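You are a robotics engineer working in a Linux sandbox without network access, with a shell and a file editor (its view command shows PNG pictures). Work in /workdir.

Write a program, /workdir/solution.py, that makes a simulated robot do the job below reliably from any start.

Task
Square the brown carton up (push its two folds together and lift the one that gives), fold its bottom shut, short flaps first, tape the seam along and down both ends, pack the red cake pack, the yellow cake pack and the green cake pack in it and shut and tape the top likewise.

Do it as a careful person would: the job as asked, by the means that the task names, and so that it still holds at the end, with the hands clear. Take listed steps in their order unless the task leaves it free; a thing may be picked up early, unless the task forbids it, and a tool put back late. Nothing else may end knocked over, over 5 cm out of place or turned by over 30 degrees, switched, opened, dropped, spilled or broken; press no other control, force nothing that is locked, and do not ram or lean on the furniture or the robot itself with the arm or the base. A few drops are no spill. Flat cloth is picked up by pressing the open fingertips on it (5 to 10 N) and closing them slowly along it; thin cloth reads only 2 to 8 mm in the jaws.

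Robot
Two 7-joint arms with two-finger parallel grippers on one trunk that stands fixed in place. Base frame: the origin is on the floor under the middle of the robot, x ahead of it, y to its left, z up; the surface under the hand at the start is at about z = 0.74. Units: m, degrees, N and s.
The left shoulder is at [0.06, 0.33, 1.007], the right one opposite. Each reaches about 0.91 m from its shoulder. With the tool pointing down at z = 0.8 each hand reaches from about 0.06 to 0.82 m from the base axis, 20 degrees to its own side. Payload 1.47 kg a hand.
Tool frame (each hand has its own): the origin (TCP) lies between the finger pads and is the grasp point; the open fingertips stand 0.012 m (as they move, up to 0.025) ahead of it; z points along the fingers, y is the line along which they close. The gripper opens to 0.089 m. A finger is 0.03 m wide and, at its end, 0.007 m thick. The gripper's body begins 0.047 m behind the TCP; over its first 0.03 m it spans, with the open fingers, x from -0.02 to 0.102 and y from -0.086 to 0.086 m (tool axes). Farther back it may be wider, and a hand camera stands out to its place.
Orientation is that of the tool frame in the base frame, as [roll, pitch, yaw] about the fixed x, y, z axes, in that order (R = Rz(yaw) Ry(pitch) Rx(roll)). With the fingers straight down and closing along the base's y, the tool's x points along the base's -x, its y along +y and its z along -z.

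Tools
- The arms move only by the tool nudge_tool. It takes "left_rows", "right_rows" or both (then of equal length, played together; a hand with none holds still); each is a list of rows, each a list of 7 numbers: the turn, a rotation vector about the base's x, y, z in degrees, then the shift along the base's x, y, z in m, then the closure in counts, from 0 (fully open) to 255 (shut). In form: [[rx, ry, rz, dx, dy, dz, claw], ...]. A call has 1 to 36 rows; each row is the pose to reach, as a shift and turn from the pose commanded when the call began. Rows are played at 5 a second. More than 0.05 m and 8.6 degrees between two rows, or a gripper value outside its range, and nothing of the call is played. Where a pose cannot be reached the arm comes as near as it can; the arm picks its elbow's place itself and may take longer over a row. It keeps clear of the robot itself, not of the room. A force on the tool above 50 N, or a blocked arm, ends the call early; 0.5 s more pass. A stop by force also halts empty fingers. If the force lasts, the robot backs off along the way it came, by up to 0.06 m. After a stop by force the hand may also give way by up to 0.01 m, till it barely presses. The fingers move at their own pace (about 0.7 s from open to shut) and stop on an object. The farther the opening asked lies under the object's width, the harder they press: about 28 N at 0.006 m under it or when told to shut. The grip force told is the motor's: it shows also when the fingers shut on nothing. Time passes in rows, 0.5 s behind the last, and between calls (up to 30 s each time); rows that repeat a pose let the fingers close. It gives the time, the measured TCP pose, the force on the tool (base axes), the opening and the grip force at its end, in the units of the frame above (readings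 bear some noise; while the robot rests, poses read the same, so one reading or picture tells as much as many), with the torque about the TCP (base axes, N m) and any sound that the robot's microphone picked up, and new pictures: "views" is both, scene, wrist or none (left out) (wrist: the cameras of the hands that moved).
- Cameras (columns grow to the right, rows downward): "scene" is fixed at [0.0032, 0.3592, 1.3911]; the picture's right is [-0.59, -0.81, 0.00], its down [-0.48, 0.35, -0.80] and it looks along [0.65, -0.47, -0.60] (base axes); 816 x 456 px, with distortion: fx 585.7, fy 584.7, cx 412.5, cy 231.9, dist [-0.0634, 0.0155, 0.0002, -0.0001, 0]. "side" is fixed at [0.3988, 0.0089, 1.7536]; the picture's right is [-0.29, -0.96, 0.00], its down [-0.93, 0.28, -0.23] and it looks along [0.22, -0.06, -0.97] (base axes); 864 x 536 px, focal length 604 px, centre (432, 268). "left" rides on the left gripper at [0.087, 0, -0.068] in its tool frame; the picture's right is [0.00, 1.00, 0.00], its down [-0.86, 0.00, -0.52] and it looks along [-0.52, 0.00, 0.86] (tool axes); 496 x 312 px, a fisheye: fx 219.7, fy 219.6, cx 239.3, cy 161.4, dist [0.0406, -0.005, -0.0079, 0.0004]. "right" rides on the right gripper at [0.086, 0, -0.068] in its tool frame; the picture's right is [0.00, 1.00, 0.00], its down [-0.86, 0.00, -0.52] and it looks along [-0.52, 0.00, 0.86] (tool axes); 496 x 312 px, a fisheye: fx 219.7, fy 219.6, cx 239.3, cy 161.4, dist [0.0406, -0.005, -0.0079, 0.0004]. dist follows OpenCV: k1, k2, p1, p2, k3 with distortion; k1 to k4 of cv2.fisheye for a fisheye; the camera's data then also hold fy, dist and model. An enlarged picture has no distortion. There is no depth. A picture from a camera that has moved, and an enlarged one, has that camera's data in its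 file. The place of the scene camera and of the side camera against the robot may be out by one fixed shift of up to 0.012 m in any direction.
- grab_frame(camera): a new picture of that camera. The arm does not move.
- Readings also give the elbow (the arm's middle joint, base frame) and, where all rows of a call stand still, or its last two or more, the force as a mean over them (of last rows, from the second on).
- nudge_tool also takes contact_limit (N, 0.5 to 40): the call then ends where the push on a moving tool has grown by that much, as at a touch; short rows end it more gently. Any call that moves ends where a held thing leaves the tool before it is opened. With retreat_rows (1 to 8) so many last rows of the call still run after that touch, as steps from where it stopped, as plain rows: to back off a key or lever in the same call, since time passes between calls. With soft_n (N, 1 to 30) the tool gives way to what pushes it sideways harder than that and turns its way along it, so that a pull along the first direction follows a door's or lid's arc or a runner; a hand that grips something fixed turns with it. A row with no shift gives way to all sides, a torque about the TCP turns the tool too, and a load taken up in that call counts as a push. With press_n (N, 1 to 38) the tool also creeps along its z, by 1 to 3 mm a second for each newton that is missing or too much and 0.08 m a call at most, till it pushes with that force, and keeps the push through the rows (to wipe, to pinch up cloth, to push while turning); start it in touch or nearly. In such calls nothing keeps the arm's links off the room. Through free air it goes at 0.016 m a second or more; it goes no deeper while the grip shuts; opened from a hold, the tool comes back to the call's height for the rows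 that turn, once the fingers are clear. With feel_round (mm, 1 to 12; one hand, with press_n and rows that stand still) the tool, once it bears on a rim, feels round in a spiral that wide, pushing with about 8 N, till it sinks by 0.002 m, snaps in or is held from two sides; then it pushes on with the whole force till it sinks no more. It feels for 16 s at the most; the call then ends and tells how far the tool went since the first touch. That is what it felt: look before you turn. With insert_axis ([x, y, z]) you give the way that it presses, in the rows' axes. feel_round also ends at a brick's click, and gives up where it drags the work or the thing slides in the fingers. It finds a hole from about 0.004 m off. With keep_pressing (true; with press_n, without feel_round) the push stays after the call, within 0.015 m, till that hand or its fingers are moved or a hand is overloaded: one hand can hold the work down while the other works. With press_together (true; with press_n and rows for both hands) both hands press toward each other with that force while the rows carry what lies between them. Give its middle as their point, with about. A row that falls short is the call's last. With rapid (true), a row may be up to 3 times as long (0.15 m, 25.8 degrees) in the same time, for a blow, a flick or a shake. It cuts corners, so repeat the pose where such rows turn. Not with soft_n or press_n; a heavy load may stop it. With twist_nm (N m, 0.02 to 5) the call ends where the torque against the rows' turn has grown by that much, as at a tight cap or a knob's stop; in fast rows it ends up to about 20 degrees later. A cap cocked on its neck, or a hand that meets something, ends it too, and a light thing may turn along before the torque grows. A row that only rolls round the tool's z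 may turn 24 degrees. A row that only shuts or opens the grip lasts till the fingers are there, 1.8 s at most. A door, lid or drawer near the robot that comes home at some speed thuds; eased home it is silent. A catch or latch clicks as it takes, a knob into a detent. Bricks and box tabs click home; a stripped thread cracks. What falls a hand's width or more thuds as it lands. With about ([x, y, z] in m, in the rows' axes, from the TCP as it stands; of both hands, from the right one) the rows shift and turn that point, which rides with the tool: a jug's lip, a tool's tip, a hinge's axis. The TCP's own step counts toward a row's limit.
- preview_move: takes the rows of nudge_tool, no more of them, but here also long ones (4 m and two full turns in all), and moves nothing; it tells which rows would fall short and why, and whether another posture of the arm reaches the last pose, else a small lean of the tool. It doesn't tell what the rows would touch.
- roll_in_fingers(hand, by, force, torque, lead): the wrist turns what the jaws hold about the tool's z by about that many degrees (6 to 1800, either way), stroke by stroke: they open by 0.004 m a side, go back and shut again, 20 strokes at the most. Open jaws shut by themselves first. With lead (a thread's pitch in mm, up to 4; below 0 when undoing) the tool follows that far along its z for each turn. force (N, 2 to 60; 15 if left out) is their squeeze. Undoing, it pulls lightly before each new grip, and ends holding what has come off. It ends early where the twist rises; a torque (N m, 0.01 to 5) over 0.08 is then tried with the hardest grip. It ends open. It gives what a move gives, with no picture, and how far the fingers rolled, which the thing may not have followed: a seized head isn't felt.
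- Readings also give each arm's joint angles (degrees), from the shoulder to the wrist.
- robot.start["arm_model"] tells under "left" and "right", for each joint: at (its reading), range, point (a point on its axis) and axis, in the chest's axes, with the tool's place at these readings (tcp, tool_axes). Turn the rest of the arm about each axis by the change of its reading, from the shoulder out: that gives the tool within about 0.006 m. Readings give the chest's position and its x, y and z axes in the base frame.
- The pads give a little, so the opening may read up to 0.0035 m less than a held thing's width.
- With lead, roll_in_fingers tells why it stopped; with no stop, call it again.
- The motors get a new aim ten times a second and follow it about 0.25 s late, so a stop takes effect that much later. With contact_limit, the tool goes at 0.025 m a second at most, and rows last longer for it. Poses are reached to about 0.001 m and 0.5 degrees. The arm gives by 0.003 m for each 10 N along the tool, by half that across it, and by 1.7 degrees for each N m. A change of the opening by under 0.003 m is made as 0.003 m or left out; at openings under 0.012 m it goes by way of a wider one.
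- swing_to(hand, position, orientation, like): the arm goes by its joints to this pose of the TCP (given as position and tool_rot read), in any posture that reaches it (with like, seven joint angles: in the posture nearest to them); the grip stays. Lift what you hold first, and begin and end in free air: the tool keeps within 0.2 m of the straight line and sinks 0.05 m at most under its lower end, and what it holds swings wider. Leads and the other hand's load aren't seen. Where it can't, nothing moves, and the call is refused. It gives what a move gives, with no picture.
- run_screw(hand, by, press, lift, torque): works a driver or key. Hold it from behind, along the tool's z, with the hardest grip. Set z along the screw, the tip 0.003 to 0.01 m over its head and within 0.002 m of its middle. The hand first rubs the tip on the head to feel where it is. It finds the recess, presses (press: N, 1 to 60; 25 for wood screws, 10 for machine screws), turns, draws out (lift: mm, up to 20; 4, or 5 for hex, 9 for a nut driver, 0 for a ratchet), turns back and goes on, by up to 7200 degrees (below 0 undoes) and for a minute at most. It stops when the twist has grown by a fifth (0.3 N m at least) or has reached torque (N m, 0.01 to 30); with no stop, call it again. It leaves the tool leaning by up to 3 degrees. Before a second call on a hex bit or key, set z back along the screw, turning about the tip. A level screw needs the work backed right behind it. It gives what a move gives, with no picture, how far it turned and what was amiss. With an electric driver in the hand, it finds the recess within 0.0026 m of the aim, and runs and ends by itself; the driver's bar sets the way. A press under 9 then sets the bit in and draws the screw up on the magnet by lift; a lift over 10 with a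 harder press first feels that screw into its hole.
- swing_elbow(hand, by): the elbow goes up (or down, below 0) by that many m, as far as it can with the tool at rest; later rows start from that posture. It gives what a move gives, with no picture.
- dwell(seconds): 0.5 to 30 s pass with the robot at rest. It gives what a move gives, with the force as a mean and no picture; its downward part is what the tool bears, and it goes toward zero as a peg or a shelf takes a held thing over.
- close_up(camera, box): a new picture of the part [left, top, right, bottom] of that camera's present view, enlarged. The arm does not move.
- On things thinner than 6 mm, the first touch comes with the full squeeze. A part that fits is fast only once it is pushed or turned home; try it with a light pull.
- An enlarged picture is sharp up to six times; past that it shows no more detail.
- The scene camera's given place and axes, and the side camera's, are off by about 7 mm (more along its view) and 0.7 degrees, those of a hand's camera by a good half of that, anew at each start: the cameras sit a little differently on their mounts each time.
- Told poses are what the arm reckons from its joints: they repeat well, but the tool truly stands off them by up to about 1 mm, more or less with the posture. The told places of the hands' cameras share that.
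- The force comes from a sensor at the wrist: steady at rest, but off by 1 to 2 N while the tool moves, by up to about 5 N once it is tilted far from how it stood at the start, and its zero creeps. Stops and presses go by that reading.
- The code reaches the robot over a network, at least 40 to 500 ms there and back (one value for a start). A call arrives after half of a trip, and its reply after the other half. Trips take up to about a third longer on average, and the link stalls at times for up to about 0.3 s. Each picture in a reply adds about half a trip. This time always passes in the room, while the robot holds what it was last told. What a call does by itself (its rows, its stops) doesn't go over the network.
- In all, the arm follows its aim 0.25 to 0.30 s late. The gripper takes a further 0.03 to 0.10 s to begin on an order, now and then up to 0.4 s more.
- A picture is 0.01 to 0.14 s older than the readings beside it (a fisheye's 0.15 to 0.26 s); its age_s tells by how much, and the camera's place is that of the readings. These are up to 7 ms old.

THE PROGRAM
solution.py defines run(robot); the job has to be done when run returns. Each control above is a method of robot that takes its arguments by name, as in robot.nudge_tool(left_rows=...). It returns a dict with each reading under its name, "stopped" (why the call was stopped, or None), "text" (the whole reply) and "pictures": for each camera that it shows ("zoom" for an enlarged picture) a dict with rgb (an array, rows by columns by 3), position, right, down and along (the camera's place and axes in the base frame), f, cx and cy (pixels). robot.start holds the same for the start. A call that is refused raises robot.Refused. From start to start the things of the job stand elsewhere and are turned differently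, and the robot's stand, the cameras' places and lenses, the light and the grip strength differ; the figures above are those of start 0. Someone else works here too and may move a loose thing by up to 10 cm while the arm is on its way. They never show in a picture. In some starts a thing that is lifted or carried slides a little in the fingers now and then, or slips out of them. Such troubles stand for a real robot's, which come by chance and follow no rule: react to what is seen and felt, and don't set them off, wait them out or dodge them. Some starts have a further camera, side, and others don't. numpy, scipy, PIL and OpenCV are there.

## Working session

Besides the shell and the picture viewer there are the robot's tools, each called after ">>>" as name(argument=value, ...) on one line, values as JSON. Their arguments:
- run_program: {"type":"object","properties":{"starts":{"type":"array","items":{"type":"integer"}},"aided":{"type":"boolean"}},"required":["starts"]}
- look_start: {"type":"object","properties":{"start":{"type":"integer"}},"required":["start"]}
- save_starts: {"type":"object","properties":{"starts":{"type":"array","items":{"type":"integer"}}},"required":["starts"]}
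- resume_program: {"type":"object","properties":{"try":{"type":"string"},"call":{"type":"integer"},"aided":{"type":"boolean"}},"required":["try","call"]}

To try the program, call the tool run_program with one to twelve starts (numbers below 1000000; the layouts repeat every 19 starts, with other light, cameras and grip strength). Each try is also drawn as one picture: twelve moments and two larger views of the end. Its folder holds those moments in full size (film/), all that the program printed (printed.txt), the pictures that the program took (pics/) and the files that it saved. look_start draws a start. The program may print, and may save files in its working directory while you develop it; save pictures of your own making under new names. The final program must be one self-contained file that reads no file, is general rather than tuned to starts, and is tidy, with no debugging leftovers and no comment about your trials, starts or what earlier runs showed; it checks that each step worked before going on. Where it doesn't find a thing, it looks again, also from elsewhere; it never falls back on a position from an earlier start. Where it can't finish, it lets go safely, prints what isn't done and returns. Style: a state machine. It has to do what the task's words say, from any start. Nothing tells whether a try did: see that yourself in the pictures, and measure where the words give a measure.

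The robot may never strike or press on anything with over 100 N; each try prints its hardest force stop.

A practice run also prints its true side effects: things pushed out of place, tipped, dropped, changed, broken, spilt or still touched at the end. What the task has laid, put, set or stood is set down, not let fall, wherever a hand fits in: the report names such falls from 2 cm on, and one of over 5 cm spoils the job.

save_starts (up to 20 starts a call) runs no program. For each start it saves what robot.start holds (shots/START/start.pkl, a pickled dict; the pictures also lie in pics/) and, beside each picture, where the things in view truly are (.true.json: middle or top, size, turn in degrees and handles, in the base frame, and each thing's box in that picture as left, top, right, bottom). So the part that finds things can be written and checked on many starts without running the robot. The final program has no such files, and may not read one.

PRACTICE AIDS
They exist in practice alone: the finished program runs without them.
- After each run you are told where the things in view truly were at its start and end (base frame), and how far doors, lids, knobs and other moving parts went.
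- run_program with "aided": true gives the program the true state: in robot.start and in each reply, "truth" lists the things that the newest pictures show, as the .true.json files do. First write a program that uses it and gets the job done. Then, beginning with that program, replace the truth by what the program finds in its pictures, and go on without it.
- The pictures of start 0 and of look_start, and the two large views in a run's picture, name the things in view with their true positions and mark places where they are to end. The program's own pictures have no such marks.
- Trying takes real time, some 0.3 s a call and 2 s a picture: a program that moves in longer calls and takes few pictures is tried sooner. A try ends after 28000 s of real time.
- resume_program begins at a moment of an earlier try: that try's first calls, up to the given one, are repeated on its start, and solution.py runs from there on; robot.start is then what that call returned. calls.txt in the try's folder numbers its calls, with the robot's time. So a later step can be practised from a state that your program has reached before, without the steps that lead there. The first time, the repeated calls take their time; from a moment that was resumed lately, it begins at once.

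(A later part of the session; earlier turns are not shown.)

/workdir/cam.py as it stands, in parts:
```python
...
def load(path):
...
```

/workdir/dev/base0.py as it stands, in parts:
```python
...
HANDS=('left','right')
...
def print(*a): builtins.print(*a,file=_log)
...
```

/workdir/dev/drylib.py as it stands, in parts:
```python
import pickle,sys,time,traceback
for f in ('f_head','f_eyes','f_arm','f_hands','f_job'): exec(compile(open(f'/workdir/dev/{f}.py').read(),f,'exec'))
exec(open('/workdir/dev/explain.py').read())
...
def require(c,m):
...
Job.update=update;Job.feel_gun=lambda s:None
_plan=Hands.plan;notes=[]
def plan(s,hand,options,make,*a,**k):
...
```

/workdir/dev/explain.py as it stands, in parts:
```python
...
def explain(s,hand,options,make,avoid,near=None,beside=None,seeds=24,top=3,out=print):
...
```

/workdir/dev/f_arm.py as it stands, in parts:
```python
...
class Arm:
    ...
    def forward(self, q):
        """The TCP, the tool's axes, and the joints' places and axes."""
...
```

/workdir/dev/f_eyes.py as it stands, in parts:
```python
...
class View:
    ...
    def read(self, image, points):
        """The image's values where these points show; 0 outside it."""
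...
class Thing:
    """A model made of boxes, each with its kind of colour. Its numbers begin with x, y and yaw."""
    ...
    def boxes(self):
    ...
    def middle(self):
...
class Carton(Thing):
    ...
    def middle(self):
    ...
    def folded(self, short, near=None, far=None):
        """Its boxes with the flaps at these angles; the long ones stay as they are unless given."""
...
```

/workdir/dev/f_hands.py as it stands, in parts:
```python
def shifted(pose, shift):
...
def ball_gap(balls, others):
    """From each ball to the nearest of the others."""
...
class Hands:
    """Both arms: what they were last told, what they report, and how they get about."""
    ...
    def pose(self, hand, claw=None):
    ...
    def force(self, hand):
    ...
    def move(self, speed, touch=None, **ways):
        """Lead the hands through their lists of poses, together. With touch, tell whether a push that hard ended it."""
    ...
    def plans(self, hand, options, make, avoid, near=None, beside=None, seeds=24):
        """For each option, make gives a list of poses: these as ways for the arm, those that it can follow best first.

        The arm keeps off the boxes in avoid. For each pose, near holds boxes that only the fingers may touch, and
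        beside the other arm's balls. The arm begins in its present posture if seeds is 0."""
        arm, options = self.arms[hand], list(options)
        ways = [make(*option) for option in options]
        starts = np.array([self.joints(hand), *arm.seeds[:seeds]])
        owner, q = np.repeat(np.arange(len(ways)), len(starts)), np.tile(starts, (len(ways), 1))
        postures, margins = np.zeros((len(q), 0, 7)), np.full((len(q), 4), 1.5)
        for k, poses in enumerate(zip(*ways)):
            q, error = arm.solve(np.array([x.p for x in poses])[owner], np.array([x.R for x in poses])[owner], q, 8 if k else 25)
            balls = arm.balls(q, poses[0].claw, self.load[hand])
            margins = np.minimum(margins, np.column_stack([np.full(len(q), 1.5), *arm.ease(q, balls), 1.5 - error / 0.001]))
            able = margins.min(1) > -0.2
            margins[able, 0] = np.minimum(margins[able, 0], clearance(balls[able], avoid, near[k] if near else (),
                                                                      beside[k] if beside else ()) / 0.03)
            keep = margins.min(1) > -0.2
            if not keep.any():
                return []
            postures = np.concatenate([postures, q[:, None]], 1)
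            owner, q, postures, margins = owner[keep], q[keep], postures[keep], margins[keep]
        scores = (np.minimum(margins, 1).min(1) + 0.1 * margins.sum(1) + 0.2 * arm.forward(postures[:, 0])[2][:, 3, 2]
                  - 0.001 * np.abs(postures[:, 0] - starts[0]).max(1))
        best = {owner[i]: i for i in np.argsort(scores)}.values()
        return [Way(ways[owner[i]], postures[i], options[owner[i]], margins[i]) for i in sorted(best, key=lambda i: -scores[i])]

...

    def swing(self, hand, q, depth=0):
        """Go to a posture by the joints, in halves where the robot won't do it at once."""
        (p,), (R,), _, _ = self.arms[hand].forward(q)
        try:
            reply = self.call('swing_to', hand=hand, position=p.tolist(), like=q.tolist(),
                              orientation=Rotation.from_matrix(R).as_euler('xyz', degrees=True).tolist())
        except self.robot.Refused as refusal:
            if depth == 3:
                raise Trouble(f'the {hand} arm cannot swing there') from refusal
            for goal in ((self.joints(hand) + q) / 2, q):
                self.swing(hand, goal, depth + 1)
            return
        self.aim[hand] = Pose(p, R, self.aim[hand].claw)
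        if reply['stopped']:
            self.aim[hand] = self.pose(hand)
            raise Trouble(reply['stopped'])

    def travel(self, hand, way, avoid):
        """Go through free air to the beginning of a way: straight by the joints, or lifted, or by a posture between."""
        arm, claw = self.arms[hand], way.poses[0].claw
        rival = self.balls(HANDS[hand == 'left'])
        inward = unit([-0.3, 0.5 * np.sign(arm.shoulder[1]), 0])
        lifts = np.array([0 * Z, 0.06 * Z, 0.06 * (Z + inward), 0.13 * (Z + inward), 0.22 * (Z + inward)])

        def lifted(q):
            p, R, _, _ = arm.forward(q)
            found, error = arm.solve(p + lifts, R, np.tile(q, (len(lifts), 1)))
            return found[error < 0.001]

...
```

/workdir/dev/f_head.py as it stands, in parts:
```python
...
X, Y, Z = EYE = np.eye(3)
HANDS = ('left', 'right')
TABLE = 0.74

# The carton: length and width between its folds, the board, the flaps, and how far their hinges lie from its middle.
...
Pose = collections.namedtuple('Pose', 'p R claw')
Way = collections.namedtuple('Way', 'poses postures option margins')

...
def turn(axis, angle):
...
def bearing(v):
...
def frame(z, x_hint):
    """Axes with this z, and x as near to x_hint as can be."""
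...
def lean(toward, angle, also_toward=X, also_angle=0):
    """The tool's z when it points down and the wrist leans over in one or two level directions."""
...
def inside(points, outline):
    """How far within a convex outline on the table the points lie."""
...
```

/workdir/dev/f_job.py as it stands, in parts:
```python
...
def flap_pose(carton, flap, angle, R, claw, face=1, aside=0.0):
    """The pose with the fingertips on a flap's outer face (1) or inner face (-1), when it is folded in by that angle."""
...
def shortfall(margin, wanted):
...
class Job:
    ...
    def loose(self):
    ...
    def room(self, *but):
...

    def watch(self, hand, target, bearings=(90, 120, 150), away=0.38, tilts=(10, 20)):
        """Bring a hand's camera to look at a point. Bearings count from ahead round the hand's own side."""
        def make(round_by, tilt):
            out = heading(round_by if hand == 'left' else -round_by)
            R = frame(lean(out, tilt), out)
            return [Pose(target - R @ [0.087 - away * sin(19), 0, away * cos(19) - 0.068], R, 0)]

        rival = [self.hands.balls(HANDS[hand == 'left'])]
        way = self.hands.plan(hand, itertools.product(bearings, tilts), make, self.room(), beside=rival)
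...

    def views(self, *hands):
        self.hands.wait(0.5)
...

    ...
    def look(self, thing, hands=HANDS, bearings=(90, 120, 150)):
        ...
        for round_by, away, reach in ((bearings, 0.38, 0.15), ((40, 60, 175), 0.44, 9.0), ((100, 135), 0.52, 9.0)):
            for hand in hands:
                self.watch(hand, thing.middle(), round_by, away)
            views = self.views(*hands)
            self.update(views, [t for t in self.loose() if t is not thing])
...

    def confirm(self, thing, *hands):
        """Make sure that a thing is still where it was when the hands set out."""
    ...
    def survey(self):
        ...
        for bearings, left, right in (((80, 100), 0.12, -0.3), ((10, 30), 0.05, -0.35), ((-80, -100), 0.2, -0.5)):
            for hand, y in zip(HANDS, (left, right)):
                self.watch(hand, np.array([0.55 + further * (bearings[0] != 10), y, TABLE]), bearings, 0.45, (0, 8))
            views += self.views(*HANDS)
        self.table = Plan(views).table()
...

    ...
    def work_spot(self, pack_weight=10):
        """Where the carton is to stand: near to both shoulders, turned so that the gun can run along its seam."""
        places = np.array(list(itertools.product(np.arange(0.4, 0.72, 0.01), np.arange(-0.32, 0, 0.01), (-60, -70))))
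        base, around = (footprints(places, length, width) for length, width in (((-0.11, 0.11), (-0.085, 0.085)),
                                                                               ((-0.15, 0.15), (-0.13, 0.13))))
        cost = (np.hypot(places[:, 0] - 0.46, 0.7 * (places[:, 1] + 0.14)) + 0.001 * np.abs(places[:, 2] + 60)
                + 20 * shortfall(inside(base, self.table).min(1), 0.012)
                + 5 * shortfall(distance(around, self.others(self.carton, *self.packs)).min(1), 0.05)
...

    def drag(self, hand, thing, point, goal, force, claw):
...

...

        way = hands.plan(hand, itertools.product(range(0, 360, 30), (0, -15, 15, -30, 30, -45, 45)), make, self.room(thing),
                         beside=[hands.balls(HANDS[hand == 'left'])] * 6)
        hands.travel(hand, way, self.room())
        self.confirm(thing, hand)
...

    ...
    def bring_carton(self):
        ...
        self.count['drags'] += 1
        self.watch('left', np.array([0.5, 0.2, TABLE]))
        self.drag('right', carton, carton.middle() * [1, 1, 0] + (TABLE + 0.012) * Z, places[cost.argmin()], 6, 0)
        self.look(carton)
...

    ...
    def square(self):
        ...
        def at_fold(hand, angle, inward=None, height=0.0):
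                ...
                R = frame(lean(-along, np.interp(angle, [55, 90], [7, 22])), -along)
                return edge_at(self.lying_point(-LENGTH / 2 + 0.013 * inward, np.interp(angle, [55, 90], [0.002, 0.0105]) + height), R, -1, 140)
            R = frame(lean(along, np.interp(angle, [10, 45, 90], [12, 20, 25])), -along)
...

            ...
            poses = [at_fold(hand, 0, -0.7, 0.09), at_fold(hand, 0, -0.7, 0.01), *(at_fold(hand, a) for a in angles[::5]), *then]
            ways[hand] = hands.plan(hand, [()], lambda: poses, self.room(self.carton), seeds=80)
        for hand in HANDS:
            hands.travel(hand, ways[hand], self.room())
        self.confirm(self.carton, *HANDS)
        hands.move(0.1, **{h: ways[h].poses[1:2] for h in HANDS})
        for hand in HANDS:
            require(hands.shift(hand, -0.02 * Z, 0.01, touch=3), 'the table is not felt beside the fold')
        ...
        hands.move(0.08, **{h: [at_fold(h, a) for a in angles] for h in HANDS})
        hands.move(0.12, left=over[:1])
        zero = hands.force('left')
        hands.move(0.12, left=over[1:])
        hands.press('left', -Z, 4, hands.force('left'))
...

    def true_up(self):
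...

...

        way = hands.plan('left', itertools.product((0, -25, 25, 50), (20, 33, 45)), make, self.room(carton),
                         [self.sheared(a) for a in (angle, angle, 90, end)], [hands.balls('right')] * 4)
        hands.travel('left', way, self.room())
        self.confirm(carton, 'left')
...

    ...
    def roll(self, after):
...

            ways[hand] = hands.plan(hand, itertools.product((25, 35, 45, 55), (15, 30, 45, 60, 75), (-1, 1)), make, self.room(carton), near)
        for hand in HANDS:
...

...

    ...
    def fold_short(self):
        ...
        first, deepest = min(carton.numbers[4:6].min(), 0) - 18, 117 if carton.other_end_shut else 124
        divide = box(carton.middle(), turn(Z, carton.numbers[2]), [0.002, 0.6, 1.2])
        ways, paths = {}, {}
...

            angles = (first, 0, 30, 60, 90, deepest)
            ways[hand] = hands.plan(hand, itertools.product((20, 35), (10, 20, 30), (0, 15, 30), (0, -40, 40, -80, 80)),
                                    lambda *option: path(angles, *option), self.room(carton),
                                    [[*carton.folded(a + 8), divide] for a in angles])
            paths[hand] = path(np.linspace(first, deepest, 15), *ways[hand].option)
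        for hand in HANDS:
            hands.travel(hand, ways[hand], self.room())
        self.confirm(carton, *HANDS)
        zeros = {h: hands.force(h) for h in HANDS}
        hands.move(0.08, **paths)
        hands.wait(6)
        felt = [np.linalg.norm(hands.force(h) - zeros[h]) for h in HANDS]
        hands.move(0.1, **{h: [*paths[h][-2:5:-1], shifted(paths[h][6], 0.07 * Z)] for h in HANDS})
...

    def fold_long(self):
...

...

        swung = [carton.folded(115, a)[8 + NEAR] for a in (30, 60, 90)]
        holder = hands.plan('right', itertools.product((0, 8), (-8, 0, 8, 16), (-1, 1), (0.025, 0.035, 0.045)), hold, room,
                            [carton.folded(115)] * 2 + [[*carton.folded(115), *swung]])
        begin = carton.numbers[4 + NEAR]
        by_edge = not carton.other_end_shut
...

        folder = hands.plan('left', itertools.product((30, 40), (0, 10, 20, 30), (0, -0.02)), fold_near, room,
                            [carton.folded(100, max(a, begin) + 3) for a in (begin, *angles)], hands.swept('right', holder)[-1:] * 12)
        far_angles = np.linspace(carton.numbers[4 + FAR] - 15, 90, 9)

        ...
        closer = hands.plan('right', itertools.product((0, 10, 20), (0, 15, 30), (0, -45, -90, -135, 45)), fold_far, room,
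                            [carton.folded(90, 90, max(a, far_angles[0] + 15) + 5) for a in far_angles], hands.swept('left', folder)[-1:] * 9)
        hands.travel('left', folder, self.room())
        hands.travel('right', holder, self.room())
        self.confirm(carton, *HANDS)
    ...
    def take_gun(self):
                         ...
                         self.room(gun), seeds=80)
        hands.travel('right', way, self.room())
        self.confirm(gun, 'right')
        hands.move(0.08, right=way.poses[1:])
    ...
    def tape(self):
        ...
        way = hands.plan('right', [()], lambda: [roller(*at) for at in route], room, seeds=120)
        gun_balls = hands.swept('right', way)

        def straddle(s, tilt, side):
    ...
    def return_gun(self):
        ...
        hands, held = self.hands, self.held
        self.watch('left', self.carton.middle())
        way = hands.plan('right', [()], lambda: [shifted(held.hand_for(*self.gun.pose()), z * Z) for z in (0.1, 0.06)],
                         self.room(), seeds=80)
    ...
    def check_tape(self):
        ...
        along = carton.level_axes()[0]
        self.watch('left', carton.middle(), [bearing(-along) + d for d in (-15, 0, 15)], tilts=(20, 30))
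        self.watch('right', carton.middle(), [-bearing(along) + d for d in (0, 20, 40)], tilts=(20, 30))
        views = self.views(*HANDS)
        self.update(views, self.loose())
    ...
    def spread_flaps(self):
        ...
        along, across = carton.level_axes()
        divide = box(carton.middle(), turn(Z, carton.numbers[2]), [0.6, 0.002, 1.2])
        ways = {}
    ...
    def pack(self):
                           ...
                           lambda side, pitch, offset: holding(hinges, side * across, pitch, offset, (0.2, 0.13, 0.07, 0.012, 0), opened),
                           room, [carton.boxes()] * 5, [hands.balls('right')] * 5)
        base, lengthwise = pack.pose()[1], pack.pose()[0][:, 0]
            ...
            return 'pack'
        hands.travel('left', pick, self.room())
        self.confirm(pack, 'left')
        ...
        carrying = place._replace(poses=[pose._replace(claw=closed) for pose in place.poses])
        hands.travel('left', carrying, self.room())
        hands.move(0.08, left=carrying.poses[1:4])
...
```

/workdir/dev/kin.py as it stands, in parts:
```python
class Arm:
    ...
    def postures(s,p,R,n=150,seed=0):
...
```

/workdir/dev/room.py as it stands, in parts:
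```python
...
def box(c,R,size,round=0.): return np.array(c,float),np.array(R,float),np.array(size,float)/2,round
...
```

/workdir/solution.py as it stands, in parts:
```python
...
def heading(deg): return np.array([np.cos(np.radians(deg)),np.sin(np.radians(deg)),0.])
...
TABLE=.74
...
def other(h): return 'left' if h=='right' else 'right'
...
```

```bash
cd /workdir && python3 - <<'EOF'
def sub(f,old,new,n=1):
    s=open(f'/workdir/dev/{f}.py').read();assert old in s,(f,old);open(f'/workdir/dev/{f}.py','w').write(s.replace(old,new,n))
def between(f,a,b,new):
    s=open(f'/workdir/dev/{f}.py').read();i=s.index(a);k=s.index(b,i);open(f'/workdir/dev/{f}.py','w').write(s[:i]+new+s[k:])
sub('f_head',"'poses postures option margins'","'poses postures balls option margins'")
between('f_hands',"        best = {owner[i]","    def swing(",'''        kinds = np.column_stack([owner, np.rint(arm.forward(postures[:, 0])[2][:, 5] / 0.08)])
        ranked = np.argsort(-scores)
        best = ranked[np.sort(np.unique(kinds[ranked], axis=0, return_index=True)[1])][:150]
        balls = np.stack([arm.balls(postures[best, k], pose.claw, self.load[hand]) for k, pose in enumerate(ways[0])], 1)
        return [Way(ways[owner[i]], postures[i], b, options[owner[i]], margins[i]) for i, b in zip(best, balls)]

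    def plan(self, hand, *arguments, **named):
        ways = self.plans(hand, *arguments, **named)
        require(ways, f'the {hand} arm has no clear way for the next move')
        return ways[0]

    @staticmethod
    def pair(lefts, rights):
        """Of these ways for the two arms, the two that go best together."""
        def swept(way):
            return np.vstack(way.balls[[0, len(way.balls) // 2, -1]])

        require(lefts and rights, 'an arm has no clear way for the next move')
        balls, margins = np.array([swept(way) for way in rights]), np.array([way.margins.min() for way in rights])
        best, chosen = -0.2, None
        for left in lefts:
            if min(left.margins.min(), 1) > best + 0.02:
                scores = np.minimum(np.minimum(ball_gap(balls, swept(left)).min(1) / 0.03, margins), min(left.margins.min(), 1))
                if scores.max() > best:
                    best, chosen = scores.max(), {'left': left, 'right': rights[scores.argmax()]}
        require(chosen, 'the arms have no clear way beside each other')
        return chosen

''')
sub('f_job',"gun_balls = hands.swept('right', way)\n","gun_balls = way.balls\n")
between('f_job',"        divide = box(carton.middle(), turn(Z, carton.numbers[2]), [0.002","        for hand in HANDS:\n            hands.travel(hand, ways[hand], self.room())\n        self.confirm(carton, *HANDS)\n        zeros = {h: hands.force(h) for h in HANDS}\n        hands.move(0.08, **paths)",
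'''        angles = (first, 0, 30, 60, 90, deepest)

        def path(hand, angles, early, late, nearer, facing):
            flap, out = (LEFT, -along) if hand == 'left' else (RIGHT, along)
            return [flap_pose(carton, flap, a, frame(lean(out, np.interp(a, [60, 130], [early, late]), -across, nearer),
                                                     turn(Z, facing) @ out), 225) for a in angles]

        ways = hands.pair(*(hands.plans(hand, itertools.product((20, 35), (10, 20, 30), (0, 15, 30), (0, -40, 40, -80, 80)),
                                        lambda *option: path(hand, angles, *option), self.room(carton),
                                        [carton.folded(a + 8) for a in angles]) for hand in HANDS))
        paths = {h: path(h, np.linspace(first, deepest, 15), *ways[h].option) for h in HANDS}
''')
between('f_job',"        holder = hands.plan('right'","        begin = carton.numbers[4 + NEAR]",'''        holders = hands.plans('right', itertools.product((0, 8), (-8, 0, 8, 16), (-1, 1), (0.025, 0.035, 0.045)), hold, room,
                              [carton.folded(115)] * 2 + [[*carton.folded(115), *swung]])
''')
between('f_job',"        folder = hands.plan('left'","        far_angles =",'''        folders = hands.plans('left', itertools.product((20, 30, 40), (0, 10, 20, 30, 40), (0, -0.02)), fold_near, room,
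                              [carton.folded(100, max(a, begin) + 3) for a in (begin, *angles)])
        folder, holder = hands.pair(folders, holders).values()
''')
sub('f_job',"hands.swept('left', folder)[-1:] * 9","[folder.balls[-1]] * 9")
between('f_job',"        divide = box(carton.middle(), turn(Z, carton.numbers[2]), [0.6","        for hand in HANDS:\n            hands.travel(hand, ways[hand], self.room())\n        self.confirm(carton, *HANDS)\n        hands.move(0.06, **{h: ways[h].poses[1:-1]",
'''
        def plans(hand, flap, out, side):
            begin = carton.numbers[4 + flap]
            angles = np.linspace(begin + 12, -45 - 8 * self.count['spreads'], 7)

            def make(early, late, sideways, facing):
                poses = [flap_pose(carton, flap, a, frame(lean(out, np.interp(a, [-55, 10], [late, early]), side, sideways),
                                                          turn(Z, facing) @ out), 255, -1, 0.012 * side @ along) for a in angles]
                return [shifted(poses[0], 0.06 * Z), *poses, shifted(poses[-1], 0.07 * Z)]

            return hands.plans(hand, itertools.product((-8, 0), (0, 15), (15, 25, 35), (0, -45, 45, -90, 90)), make,
                               self.room(carton), [carton.folded(0, min(a, begin), min(a, begin)) for a in (begin, *angles, -30)])

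        ways = hands.pair(plans('left', NEAR, -across, -along), plans('right', FAR, across, along))
''')
sub('f_job',"np.interp(angle, [55, 90], [0.002, 0.0105])","np.interp(angle, [55, 90], [0.002, 0.024])")
sub('f_job',"        zero = hands.force('left')\n        hands.move(0.12, left=over[1:])","        hands.move(0.12, left=over[1:])")
sub('f_job',"        hands.move(0.12, left=over[:1])\n        hands.move(0.12, left=over[1:])","        hands.move(0.12, left=over)")
sub('f_job',"np.arange(-0.32, 0, 0.01), (-60, -70))","np.arange(-0.32, 0, 0.01), (-65, -72))")
sub('f_job',"0.7 * (places[:, 1] + 0.14)) + 0.001 * np.abs(places[:, 2] + 60)","0.8 * (places[:, 1] + 0.12)) + 0.001 * np.abs(places[:, 2] + 72)")
sub('f_job',"shortfall(inside(base, self.table).min(1), 0.012)","shortfall(inside(base, self.table).min(1), -0.005)")
sub('f_job',"itertools.product((25, 35, 45, 55), (15, 30, 45, 60, 75), (-1, 1))","itertools.product((25, 35, 45, 55, 63), (15, 30, 45, 60, 70, 80), (-1, 1))")
between('drylib',"_plan=Hands.plan","_swing=",'''_plans=Hands.plans;_plan=Hands.plan;_pair=Hands.pair;notes=[];last={}
def plans(s,hand,options,make,*a,**k):
    tag=f'{hand[0]}:{make.__qualname__.replace("Job.","").replace(".<locals>","")}';options=list(options);last[hand]=tag
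    W=_plans(s,hand,options,make,*a,**k)
    if not W or W[0].margins.min()<.25:
        notes.append(tag+(' %s%.1f'%('cjre'[W[0].margins.argmin()],W[0].margins.min()) if W else ' NONE'))
        if X_: print('    ',tag);explain(s,hand,options,make,*a,**k,top=1 if W else 3)
    return W
def show(h,w):
    if V and 'watch' not in last[h]: print('    ',last[h],w.option,w.margins,w.postures[0].round(0))
def plan(s,hand,*a,**k):
    w=_plan(s,hand,*a,**k);show(hand,w);return w
def pair(a,b):
    c=_pair(a,b);g=ball_gap(np.vstack(c['left'].balls),np.vstack(c['right'].balls)).min()
    for h in c: show(h,c[h])
    m=min(g/.03,*(w.margins.min() for w in c.values()))
    if V: print('     gap %.3f'%g)
    if m<.25: notes.append('pair %s %.1f'%(last['left'],m))
    return c
Hands.plans=plans;Hands.plan=plan;Hands.pair=staticmethod(pair)
''')
EOF
cat > ed.py <<'EOF'
def sub(f,old,new,n=1):
    s=open(f'/workdir/dev/{f}.py').read();assert old in s,(f,old);open(f'/workdir/dev/{f}.py','w').write(s.replace(old,new,n))
def between(f,a,b,new):
    s=open(f'/workdir/dev/{f}.py').read();i=s.index(a);k=s.index(b,i) if b else len(s);open(f'/workdir/dev/{f}.py','w').write(s[:i]+new+s[k:])
EOF
time (python3 dev/dry.py 0 1 3 -x > v/d1.txt 2>&1 &  python3 dev/dry.py 6 13 14 -x > v/d2.txt 2>&1; wait; cat v/d1.txt v/d2.txt)
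```

```text
     l:watch.make
       ? (90, 10) -0.39 k0 fore2-beside27 [-13.  73. 118.  83. -72. 109. 170.]
       ? (120, 10) -0.45 k0 cam-beside23 [  97.   79. -126.   92.   85.  120.  122.]
       ? (150, 10) -0.94 k0 elbow z [  81.  100. -154.   93.  114.  144.  162.]
0 slides 0 drags 1 flat [  0.49  -0.12 -85.  ] spot [  0.48  -0.13 -72.  ] t=596 cpu=22 l:watch.make NONE; STOP in return_gun
     l:watch.make
       ? (90, 10) -0.41 k0 fore2-beside27 [-14.  73. 118.  85. -72. 109. 170.]
       ? (120, 10) -0.45 k0 cam-beside23 [  98.   79. -126.   94.   84.  119.  121.]
       ? (150, 10) -1.01 k0 elbow z [  81.  101. -154.   94.  113.  145.  160.]
1 slides 0 drags 0 flat [   0.53   -0.09 -103.54] spot [  0.48  -0.12 -72.  ] t=568 cpu=19 l:watch.make NONE; STOP in return_gun
     l:pack.<lambda>
       ? (-1,) -50.99 k0 ik [ 45.  76. -26.  19.   2.  85.  91.]
       ? (1,) -53.07 k0 ik [  29.   91. -165.   19. -172.  108.  -93.]
     l:pack.<lambda>
       ? (1,) -0.24 k1 cam-avoid12@[ 0.55 -0.09  0.87] [-30.  58.  74.  91. -46.  72. -76.]
       ? (-1,) -0.59 k1 dark-avoid12@[ 0.55 -0.09  0.87] [-113.  -33.  137.  100.   13.   54.   77.]
     l:pack.<lambda>
       ? (1,) 0.20 k1 knuck-avoid9@[ 0.43 -0.02  0.87] [  89.   26.  -67.  118.   35.   66. -158.]
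     l:watch.make
       ? (90, 10) -0.14 k0 fore2-beside27 [-17.  72. 118.  89. -69. 107. 172.]
3 slides 2 drags 0 flat [   0.48   -0.18 -103.55] spot [  0.46  -0.12 -72.  ] t=651 cpu=22 l:pack.<lambda> NONE; l:pack.<lambda> NONE; l:pack.<lambda> c0.2; l:watch.make c-0.1
     r:square.<lambda>
       ? () 0.23 k1 link-avoid5@[ 0.67 -0.49  0.77] [ 138.  -60. -117.   74.  140.  -73.  106.]
     l:watch.make
       ? (150, 20) -0.65 k0 c250-beside33 [ -69.   10.  123.  102.  -18.   65. -152.]
       ? (90, 20) -0.67 k0 b68-beside23 [-20.  20.  59.  80.  -0.  77. 125.]
       ? (150, 10) -1.32 k0 link-beside23 [  82.   18.  -46.   73.   12.   85. -172.]
6 slides 0 drags 1 flat [  0.56  -0.09 -90.  ] spot [  0.54  -0.12 -72.  ] t=252 cpu=8 r:square.<lambda> c0.2; tape err0.073; l:watch.make NONE; STOP in return_gun
     l:watch.make
       ? (120, 10) -0.51 k0 fore2-beside22 [  75.   65. -124.   51.   98.  123.  141.]
       ? (120, 20) -1.22 k0 fing-beside23 [  91.   78. -132.   88.   97.  121.  126.]
       ? (150, 20) -1.27 k0 wrist-beside30 [  79.   96. -160.   87.  122.  139.  170.]
13 slides 0 drags 1 flat [  0.53  -0.18 -80.  ] spot [  0.53  -0.19 -72.  ] t=246 cpu=8 l:watch.make NONE; STOP in return_gun
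     l:watch.make
       ? (120, 10) -0.45 k0 cam-beside23 [  59.   76. -146.   56.  126.  137.  136.]
       ? (150, 10) -0.75 k0 fore1-beside30 [  64.   79. -153.   59.  126.  138.  169.]
       ? (120, 20) -1.22 k0 fing-beside23 [  66.   90. -149.   90.  124.  142.  124.]
14 slides 0 drags 1 flat [  0.58  -0.06 -85.  ] spot [  0.58  -0.12 -72.  ] t=251 cpu=8 l:watch.make NONE; STOP in return_gun
real	1m3.780s
user	1m27.596s
sys	0m0.477s
```

```bash
cd /workdir && python3 - <<'EOF'
from ed import *
sub('f_head',"HANDS = ('left', 'right')\n","HANDS = ('left', 'right')\nOTHER = dict(zip(HANDS, HANDS[::-1]))\n")
sub('f_hands',"self.balls(HANDS[hand == 'left'])","self.balls(OTHER[hand])")
between('f_job',"    def watch(","    def views(",'''    def park(self, hand):
        """Move an arm out of the other's way."""
        side = Y if hand == 'left' else -Y
        way = self.hands.plan(hand, itertools.product((0.3, 0.4), (-1, 1)), lambda x, facing: [
            Pose(x * X + 0.42 * side + (TABLE + 0.3) * Z, frame(-Z, facing * X), 0)], self.room())
        self.hands.travel(hand, way, self.room())

    def approach(self, **ways):
        """Bring the hands to where their ways begin, one after the other. An arm that is in the way steps aside."""
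        def gap(hand):
            swept = ways[hand].balls[:1] if OTHER[hand] in ways else ways[hand].balls
            return ball_gap(np.vstack(swept), self.hands.balls(OTHER[hand])).min()

        order = sorted(ways, key=gap, reverse=True)
        if gap(order[0]) < 0.02:
            self.park(OTHER[order[0]])
        for hand in order:
            self.hands.travel(hand, ways[hand], self.room())

    def watch(self, away=0.38, tilts=(10, 20), **sights):
        """Bring hands' cameras to look at points, each from one of some bearings, counted from ahead round its own side."""
        def plans(hand, target, bearings):
            def make(round_by, tilt):
                out = heading(round_by if hand == 'left' else -round_by)
                R = frame(lean(out, tilt), out)
                return [Pose(target - R @ [0.087 - away * sin(19), 0, away * cos(19) - 0.068], R, 0)]

            ways = self.hands.plans(hand, itertools.product(bearings, tilts), make, self.room())
            require(ways, f'the {hand} hand cannot get to look there')
            return ways

        ways = {hand: plans(hand, *sight) for hand, sight in sights.items()}
        self.approach(**(self.hands.pair(ways['left'], ways['right']) if len(ways) == 2 else {h: w[0] for h, w in ways.items()}))

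''')
sub('f_job','''            for hand in hands:
                self.watch(hand, thing.middle(), round_by, away)
''','''            self.watch(away, **{hand: (thing.middle(), round_by) for hand in hands})
''')
sub('f_job','''            for hand, y in zip(HANDS, (left, right)):
                self.watch(hand, np.array([0.55 + further * (bearings[0] != 10), y, TABLE]), bearings, 0.45, (0, 8))
''','''            x = 0.55 + further * (bearings[0] != 10)
            self.watch(0.45, (0, 8), left=(np.array([x, left, TABLE]), bearings), right=(np.array([x, right, TABLE]), bearings))
''')
sub('f_job',''', make, self.room(thing),
                         beside=[hands.balls(HANDS[hand == 'left'])] * 6)
        hands.travel(hand, way, self.room())''',''', make, self.room(thing))
        self.approach(**{hand: way})''')
sub('f_job',"        self.watch('left', np.array([0.5, 0.2, TABLE]))\n","")
sub('f_job','''        for hand in HANDS:
            hands.travel(hand, ways[hand], self.room())
''','''        self.approach(**ways)
''',9)
sub('f_job',''', [hands.balls('right')] * 4)
        hands.travel('left', way, self.room())''',''')
        self.approach(left=way)''')
sub('f_job','''        hands.travel('left', folder, self.room())
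        hands.travel('right', holder, self.room())''','''        self.approach(left=folder, right=holder)''')
sub('f_job','''seeds=80)
        hands.travel('right', way, self.room())''','''seeds=80)
        self.approach(right=way)''',9)
sub('f_job','''        hands.travel('right', way, self.room())
        hands.travel('left', first, self.room())''','''        self.approach(left=first, right=way)''')
sub('f_job',"        self.watch('left', self.carton.middle())\n","        self.park('left')\n")
sub('f_job','''        self.watch('left', carton.middle(), [bearing(-along) + d for d in (-15, 0, 15)], tilts=(20, 30))
        self.watch('right', carton.middle(), [-bearing(along) + d for d in (0, 20, 40)], tilts=(20, 30))
''','''        self.watch(tilts=(20, 30), left=(carton.middle(), bearing(-along) + np.array([-15, 0, 15])),
                   right=(carton.middle(), -bearing(along) + np.array([0, 20, 40])))
''')
sub('f_job',"room, [carton.boxes()] * 5, [hands.balls('right')] * 5)","room, [carton.boxes()] * 5)")
sub('f_job',"hands.travel('left', pick, self.room())","self.approach(left=pick)")
sub('f_job',"hands.travel('left', carrying, self.room())","self.approach(left=carrying)")
EOF
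cat > dev/f_dbg.py <<'EOF'


# ======== practice shim
import builtins, pickle, base64, zlib, time, traceback
np.set_printoptions(precision=3, suppress=True, linewidth=200)
_log = open('log.txt', 'w', buffering=1)
_dump = open('dump.pkl', 'wb')
def print(*a): builtins.print(*a, file=_log)
def plain(o):
    if isinstance(o, (Thing, Camera)): return ('@', type(o).__name__, {k: plain(v) for k, v in o.__dict__.items() if k not in ('marks', 'kinds')})
    if isinstance(o, Pose): return ('@', 'Pose', tuple(o))
    if type(o) is dict: return {k: plain(v) for k, v in o.items()}
    if type(o) is list: return [plain(v) for v in o]
    return o
def unplain(o):
    if type(o) is tuple and len(o) == 3 and isinstance(o[0], str) and o[0] == '@':
        if o[1] == 'Pose': return Pose(*o[2])
        c = globals()[o[1]]; x = c.__new__(c); d = unplain(o[2]); x.__dict__.update(d)
        if isinstance(x, Thing): Thing.__init__(x, *d['numbers']); x.__dict__.update(d)
        return x
    if type(o) is dict: return {k: unplain(v) for k, v in o.items()}
    if type(o) is list: return [unplain(v) for v in o]
    return o
def true_carton(T):
    T = {n.replace('brown carton ', ''): t for n, t in T.items() if 'carton' in n and 'leaf' not in n}
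    ang = lambda n: np.radians(T[n]['now'])
    th = [ang(n) for n in ('left wall', 'right wall') if n in T] + [np.pi - ang(n) for n in ('back wall',) if n in T]
    if not th: return ''
    th = th[0]; d = .08 * np.array([np.cos(th), 0, np.sin(th)])
    M = {'brown carton': -d - .0015 * Z, 'back wall': d + .0015 * Z, 'left wall': -.1065 * X, 'right wall': .1065 * X}
    for w, c, n, hy in (('front', M['brown carton'], Z, .0457), ('back', M['back wall'], -Z, .0457), ('left', M['left wall'], np.cross(Y, d / .08), .0417), ('right', M['right wall'], -np.cross(Y, d / .08), .0417)):
        for e, s in (('bottom', -1), ('top', 1)):
            k = f'{w} {e} flap'
            if k in T: M[k] = c + s * hy * Y + .0407 * (s * Y * np.cos(ang(k)) + n * np.sin(ang(k)))
    ks = [k for k in M if k in T]
    if len(ks) < 3: return ''
    A = np.array([M[k] for k in ks]); B = np.array([T[k]['centre'] for k in ks])
    R = Rotation.align_vectors(B - B.mean(0), A - A.mean(0))[0].as_matrix(); C = B.mean(0) - R @ A.mean(0)
    O = C - R @ (d * X)
    return 'C%s O%s yaw %.1f up %s tilt %.1f th %.1f ' % (C, O[:2], bearing(R[:, 0]), R[2].round(0), np.degrees(np.arccos(min(1, np.abs(R[2]).max()))), np.degrees(th)) + ' '.join(''.join(x[0] for x in n.split()[:2]) + '=%.0f' % T[n]['now'] for n in sorted(T) if 'flap' in n and abs(T[n]['now']) > .5)
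class Spy:
    def __init__(s, robot, n): s.r, s.n, s.start, s.Refused, s.truth, s.t = robot, n, dict(robot.start), robot.Refused, {}, 0
    def __getattr__(s, name):
        def call(**k):
            try: r = getattr(s.r, name)(**k)
            except s.Refused as e:
                print(f'      refused {name} {k.get("hand")}: {str(e)[:150]}'); raise
            s.n += 1; s.t = r.get('time_s', s.t)
            s.truth.update({t['name']: t for t in r.get('truth') or []})
            extra = ' '.join(f'{a}={str(v)[:160]}' for a, v in r.items() if v and (a in ('stopped', 'heard') or 'short' in a))
            if name == 'nudge_tool' or extra:
                print(f'      [{s.n}] {name[:5]} t={s.t:.0f}', *(f"{h[0].upper()}{np.array(r[h + '_position'])} F{np.round(r[h + '_force'], 1)} w{r[h + '_width']:.4f} g{r[h + '_finger_force']:.0f}" for h in HANDS if h + '_rows' in k or k.get('hand') == h), extra)
            if name == 'grab_frame': s.pic[k['camera']] = s.n
            return r
        return call
    pic = {}
class Halt(Exception): pass
def tell(t): return f'{getattr(t, "colour", type(t).__name__)}{t.numbers.round(4) if len(t.numbers) < 4 else t.numbers[:2].round(4)}{"" if len(t.numbers) < 4 else t.numbers[2:].round(1)} q{t.quality:.2f}/{t.seen}'
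def snapshot(job):
    return plain({k: v for k, v in job.__dict__.items() if k != 'hands'}), plain({k: getattr(job.hands, k) for k in ('aim', 'load')})
def run(robot):
    snap = pickle.loads(zlib.decompress(base64.b64decode(SNAP))) if 'SNAP' in globals() else None
    spy = Spy(robot, snap['n'] if snap else 0)
    if snap: spy.start.update(snap['model'])
    model = {k: spy.start[k] for k in ('arm_model', 'chest axes', 'chest position')}
    job = Job(spy); stops = dict(globals().get('STOP', {}))
    if snap:
        job.__dict__.update(unplain(snap['job'][0])); job.hands.__dict__.update(unplain(snap['job'][1]))
    def put(**k): pickle.dump(k, _dump); _dump.flush()
    def state(name):
        f = getattr(job, name)
        def g():
            print(f'== {name} call {spy.n} t={spy.t:.0f} cpu={time.process_time():.0f}')
            put(kind='state', state=name, n=spy.n, model=model, job=snapshot(job))
            if name in stops:
                stops[name] -= 1
                if stops[name] < 0: raise Halt
            return f()
        setattr(job, name, g)
    for name in STATES: state(name)
    views, update, plan, pair = job.views, job.update, job.hands.plan, job.hands.pair
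    def v(*h):
        spy.truth = {}; V = views(*h)
        put(kind='views', n={x: spy.pic[x] for x in h}, balls=np.vstack([job.hands.balls(x) for x in HANDS]), job=snapshot(job), truth=spy.truth, pictures={x: {k: a for k, a in w.picture.items() if k != 'rgb'} for x, w in zip(h, V)})
        if spy.truth: print('   true', [spy.pic[x] for x in h], true_carton(spy.truth), *(f"{n.split()[0]}{t['centre']}{t['yaw']:.0f}" for n, t in spy.truth.items() if 'pack' in n or 'gun' in n))
        return V
    def u(V, things, *a, **k):
        r = update(V, things, *a, **k); print('   fit', *map(tell, things)); return r
    def show(h, w):
        if len(w.poses) > 1: print('    plan', h, w.option, w.margins.round(1), w.postures[0].round(0))
    def p(h, *a, **k):
        w = plan(h, *a, **k); show(h, w); return w
    def pr(*a):
        c = pair(*a)
        for h in c: show(h, c[h])
        return c
    job.views, job.update, job.hands.plan, job.hands.pair = v, u, p, pr
    try: job.run(*([snap['state']] if snap else []))
    except Halt: pass
    except Exception: print(traceback.format_exc()[-1500:])
    print(f'== end call {spy.n} t={spy.t:.0f} cpu={time.process_time():.0f}', *map(tell, [*job.loose(), job.leaflet]), *(c.numbers for c in job.cameras.values()), dict(job.count))
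    put(kind='state', state='end', n=spy.n, model=model, job=snapshot(job))
STATES = 'survey make_room bring_carton square true_up turn_over fold_short fold_long take_gun tape return_gun check_tape spread_flaps pack'.split()
EOF
cat > go.py <<'EOF'
#!/usr/bin/env python3
"""go.py [RUN:STATE[:k]] [-sSTATE[:skip]]  -> solution.py with the shim; prints the call to resume from"""
import sys,glob,pickle,zlib,base64,os,py_compile
def load(run):
    out=[]
    with open(glob.glob(f'/workdir/runs/{run}*')[0]+'/dump.pkl','rb') as f:
        while True:
            try: out.append(pickle.load(f))
            except EOFError: return out
if __name__=='__main__':
    s=''.join(open(f'/workdir/dev/f_{f}.py').read() for f in 'head eyes arm hands job dbg'.split());stop={}
    for a in sys.argv[1:]:
        if a.startswith('-s'): n,*k=a[2:].split(':');stop[n]=int(k[0]) if k else 0
        elif a.startswith('-x'): s+=open(f'/workdir/dev/{a[2:]}.py').read()
        else:
            run,state,*k=a.split(':');d=[x for x in load(run) if x['kind']=='state' and x['state']==state][int(k[0]) if k else 0]
            if len(k)>1: d['state']=k[1]
            s+='SNAP=%r\n'%base64.b64encode(zlib.compress(pickle.dumps(d)));print('resume',os.path.basename(glob.glob(f'/workdir/runs/{run}*')[0]),'call',d['n'])
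    open('/workdir/solution.py','w').write(s+f'STOP={stop}\n');py_compile.compile('/workdir/solution.py',doraise=True)
EOF
chmod +x go.py; ./go.py -stake_gun
time (python3 dev/dry.py 0 3 -x > v/d1.txt 2>&1 &  python3 dev/dry.py 6 14 -x > v/d2.txt 2>&1; wait; cat v/d1.txt v/d2.txt)
```

```text
0 slides 0 drags 1 flat [  0.49  -0.12 -85.  ] spot [  0.48  -0.13 -72.  ] t=601 cpu=19 
     l:pack.<lambda>
       ? (-1,) -50.99 k0 ik [ 45.  76. -26.  19.   2.  85.  91.]
       ? (1,) -53.07 k0 ik [  29.   91. -165.   19. -172.  108.  -93.]
     l:pack.<lambda>
       ? (1,) -0.24 k1 cam-avoid12@[ 0.55 -0.09  0.87] [-30.  58.  74.  91. -46.  72. -76.]
       ? (-1,) -0.59 k1 dark-avoid12@[ 0.55 -0.09  0.87] [-113.  -33.  137.  100.   13.   54.   77.]
     l:pack.<lambda>
       ? (1,) 0.20 k1 knuck-avoid9@[ 0.43 -0.02  0.87] [  89.   26.  -67.  118.   35.   66. -158.]
3 slides 2 drags 0 flat [   0.48   -0.18 -103.55] spot [  0.46  -0.12 -72.  ] t=634 cpu=20 l:pack.<lambda> NONE; l:pack.<lambda> NONE; l:pack.<lambda> c0.2
     r:square.<lambda>
       ? () 0.23 k1 link-avoid5@[ 0.67 -0.49  0.77] [ 138.  -60. -117.   74.  140.  -73.  106.]
     l:pack.<lambda>
       ? (1,) 0.10 k0 reach [  4.  67.  24.  36.   2.  76. -83.]
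6 slides 0 drags 1 flat [  0.56  -0.09 -90.  ] spot [  0.54  -0.12 -72.  ] t=604 cpu=18 r:square.<lambda> c0.2; tape err0.073; l:pack.<lambda> r0.1; tape err0.087
     r:spread_flaps.plans.make
       ? (-8, 0, 25, -45) 0.21 k8 reach [-30.  33.  53.  91.  -0.  61.  41.]
     l:pack.<lambda>
       ? (-1,) -77.82 k0 ik [ 18.  77. -26.  20.   3.  77.  88.]
       ? (1,) -82.49 k0 ik [ 172.  -78. -124.   24.  -32.   75.  -92.]
14 slides 1 drags 1 flat [  0.58  -0.06 -85.  ] spot [  0.58  -0.12 -72.  ] t=619 cpu=20 r:spread_flaps.plans.make r0.2; pair l:spread_flaps.plans.make 0.2; l:pack.<lambda> NONE
real	0m39.531s
user	1m16.624s
sys	0m0.265s
```

>>> run_program(starts=[0], aided=true)

```text
start 0: the program crashed; ended at 0 s after 0 calls; force stops 0; side effects: none; picture: runs/033_start0/film.png
truly, at the start (base frame, m): brown carton middle [0.583, -0.168, 0.742], turned -117.0 degrees; red cake pack middle [0.583, 0.136, 0.759], turned -107.0 degrees; brown carton inside top [0.547, -0.15, 0.823], turned -117.0 degrees; yellow cake pack middle [0.624, 0.28, 0.759], turned -2.0 degrees; green cake pack middle [0.728, 0.133, 0.759], turned 178.0 degrees; brown carton back bottom flap middle [0.433, -0.271, 0.751], turned to 0.0 degrees (shut 90.0, open 0.0); brown carton right bottom flap middle [0.425, -0.295, 0.745], turned to -0.0 degrees (shut 90.0, open 0.0); brown carton front bottom flap middle [0.506, -0.128, 0.742], turned to 0.0 degrees (shut 90.0, open 0.0); brown carton back wall middle [0.51, -0.31, 0.751], turned to 178.0 degrees (shut 90.0, open 0.0); brown carton left bottom flap middle [0.521, -0.108, 0.748], turned to 0.0 degrees (shut 90.0, open 0.0); brown carton left wall middle [0.594, -0.145, 0.748], turned to 2.0 degrees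 (shut 90.0, open 0.0); brown carton back top flap middle [0.587, -0.349, 0.751], turned to 0.0 degrees (shut 90.0, open 0.0); brown carton front top flap middle [0.66, -0.207, 0.742], turned to 0.0 degrees (shut 90.0, open 0.0); brown carton left top flap middle [0.668, -0.183, 0.748], turned to 0.0 degrees (shut 90.0, open 0.0)
truly, at the end (base frame, m): brown carton middle [0.583, -0.168, 0.742], turned -117.0 degrees; red cake pack middle [0.583, 0.136, 0.759], turned -107.0 degrees; brown carton inside top [0.547, -0.15, 0.823], turned -117.0 degrees; yellow cake pack middle [0.624, 0.28, 0.759], turned -2.0 degrees; green cake pack middle [0.728, 0.133, 0.759], turned 178.0 degrees; brown carton back bottom flap middle [0.433, -0.271, 0.751], turned to 0.0 degrees (shut 90.0, open 0.0); brown carton right bottom flap middle [0.425, -0.295, 0.745], turned to -0.0 degrees (shut 90.0, open 0.0); brown carton front bottom flap middle [0.506, -0.128, 0.742], turned to 0.0 degrees (shut 90.0, open 0.0); brown carton back wall middle [0.51, -0.31, 0.751], turned to 178.0 degrees (shut 90.0, open 0.0); brown carton left bottom flap middle [0.521, -0.108, 0.748], turned to 0.0 degrees (shut 90.0, open 0.0); brown carton left wall middle [0.594, -0.145, 0.748], turned to 2.0 degrees (shut 90.0, open 0.0); brown carton back top flap middle [0.587, -0.349, 0.751], turned to 0.0 degrees (shut 90.0, open 0.0); brown carton front top flap middle [0.66, -0.207, 0.742], turned to 0.0 degrees (shut 90.0, open 0.0); brown carton left top flap middle [0.668, -0.183, 0.748], turned to 0.0 degrees (shut 90.0, open 0.0)
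truly, parts that move: brown carton back bottom flap turns from 90 (shut) to 0 (open) degrees: 0 at the start, 0 to 0 on the way, 0 at the end; brown carton right bottom flap turns from 90 (shut) to 0 (open) degrees: -0 at the start, -0 to -0 on the way, -0 at the end; brown carton front bottom flap turns from 90 (shut) to 0 (open) degrees: 0 at the start, 0 to 0 on the way, 0 at the end; brown carton back wall turns from 90 (shut) to 0 (open) degrees: 178 at the start, 178 to 178 on the way, 178 at the end; brown carton left bottom flap turns from 90 (shut) to 0 (open) degrees: 0 at the start, 0 to 0 on the way, 0 at the end; brown carton left wall turns from 90 (shut) to 0 (open) degrees: 2 at the start, 2 to 2 on the way, 2 at the end; brown carton back top flap turns from 90 (shut) to 0 (open) degrees: 0 at the start, 0 to 0 on the way, 0 at the end; brown carton front top flap turns from 90 (shut) to 0 (open) degrees: 0 at the start, 0 to 0 on the way, 0 at the end
Traceback (most recent call last):
  File "solution.py", line 1655, in run
    put(kind='state', state='end', n=spy.n, model=model, job=snapshot(job))
    ~~~^^^^^^^^^^^^^^^^^^^^^^^^^^^^^^^^^^^^^^^^^^^^^^^^^^^^^^^^^^^^^^^^^^^^
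  File "solution.py", line 1622, in put
    def put(**k): pickle.dump(k, _dump); _dump.flush()
                  ~~~~~~~~~~~^^^^^^^^^^
AttributeError: Can't get local object 'run.<locals>.state.<locals>.g'
```

```bash
cd /workdir && sed -i "s/for k, v in job.__dict__.items() if k != 'hands'})/for k, v in job.__dict__.items() if k != 'hands' and not callable(v)})/" dev/f_dbg.py && ./go.py -stake_gun
```

```text
(no output)
```

>>> run_program(starts=[0], aided=true)

```text
start 0: the program ran to its end; ended at 277 s after 156 calls; force stops 0; side effects: none; picture: runs/034_start0/film.png
truly, at the start (base frame, m): brown carton middle [0.583, -0.168, 0.742], turned -117.0 degrees; red cake pack middle [0.583, 0.136, 0.759], turned -107.0 degrees; brown carton inside top [0.547, -0.15, 0.823], turned -117.0 degrees; yellow cake pack middle [0.624, 0.28, 0.759], turned -2.0 degrees; green cake pack middle [0.728, 0.133, 0.759], turned 178.0 degrees; brown carton back bottom flap middle [0.433, -0.271, 0.751], turned to 0.0 degrees (shut 90.0, open 0.0); brown carton right bottom flap middle [0.425, -0.295, 0.745], turned to -0.0 degrees (shut 90.0, open 0.0); brown carton front bottom flap middle [0.506, -0.128, 0.742], turned to 0.0 degrees (shut 90.0, open 0.0); brown carton back wall middle [0.51, -0.31, 0.751], turned to 178.0 degrees (shut 90.0, open 0.0); brown carton left bottom flap middle [0.521, -0.108, 0.748], turned to 0.0 degrees (shut 90.0, open 0.0); brown carton left wall middle [0.594, -0.145, 0.748], turned to 2.0 degrees (shut 90.0, open 0.0); brown carton back top flap middle [0.587, -0.349, 0.751], turned to 0.0 degrees (shut 90.0, open 0.0); brown carton front top flap middle [0.66, -0.207, 0.742], turned to 0.0 degrees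 (shut 90.0, open 0.0); brown carton left top flap middle [0.668, -0.183, 0.748], turned to 0.0 degrees (shut 90.0, open 0.0)
truly, at the end (base frame, m): brown carton middle [0.401, -0.158, 0.866], turned -71.0 degrees; red cake pack middle [0.583, 0.136, 0.759], turned -107.0 degrees; brown carton inside top [0.478, -0.132, 0.906], turned -71.0 degrees; yellow cake pack middle [0.624, 0.28, 0.759], turned -2.0 degrees; green cake pack middle [0.728, 0.133, 0.759], turned 178.0 degrees; brown carton front bottom flap middle [0.431, -0.148, 0.937], turned to 52.8 degrees (shut 90.0, open 0.0); brown carton back bottom flap middle [0.527, -0.117, 0.939], turned to 49.4 degrees (shut 90.0, open 0.0); brown carton left bottom flap middle [0.457, -0.07, 0.91], turned to 87.7 degrees (shut 90.0, open 0.0); brown carton right bottom flap middle [0.5, -0.195, 0.91], turned to 87.4 degrees (shut 90.0, open 0.0); brown carton back wall middle [0.556, -0.107, 0.866], turned to 90.5 degrees (shut 90.0, open 0.0); brown carton left wall middle [0.444, -0.031, 0.866], turned to 89.5 degrees (shut 90.0, open 0.0); brown carton front top flap middle [0.402, -0.158, 0.78], turned to 2.1 degrees (shut 90.0, open 0.0); brown carton back top flap middle [0.555, -0.107, 0.78], turned to 1.5 degrees (shut 90.0, open 0.0); brown carton left top flap middle [0.444, -0.031, 0.784], turned to 0.0 degrees (shut 90.0, open 0.0); leaflet middle [0.931, -0.12, 0.873], turned -84.0 degrees
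truly, parts that move: brown carton back bottom flap turns from 90 (shut) to 0 (open) degrees: 0 at the start, 0 to 85.3 on the way, 49.4 at the end; brown carton right bottom flap turns from 90 (shut) to 0 (open) degrees: -0 at the start, -0 to 121.9 on the way, 87.4 at the end; brown carton front bottom flap turns from 90 (shut) to 0 (open) degrees: 0 at the start, 0 to 90.3 on the way, 52.8 at the end; brown carton back wall turns from 90 (shut) to 0 (open) degrees: 178 at the start, 45 to 178 on the way, 90.5 at the end; brown carton left bottom flap turns from 90 (shut) to 0 (open) degrees: 0 at the start, 0 to 120.7 on the way, 87.7 at the end; brown carton left wall turns from 90 (shut) to 0 (open) degrees: 2 at the start, 2 to 135 on the way, 89.5 at the end; brown carton back top flap turns from 90 (shut) to 0 (open) degrees: 0 at the start, -0.2 to 1.9 on the way, 1.5 at the end; brown carton front top flap turns from 90 (shut) to 0 (open) degrees: 0 at the start, -0.2 to 3.2 on the way, 2.1 at the end
```

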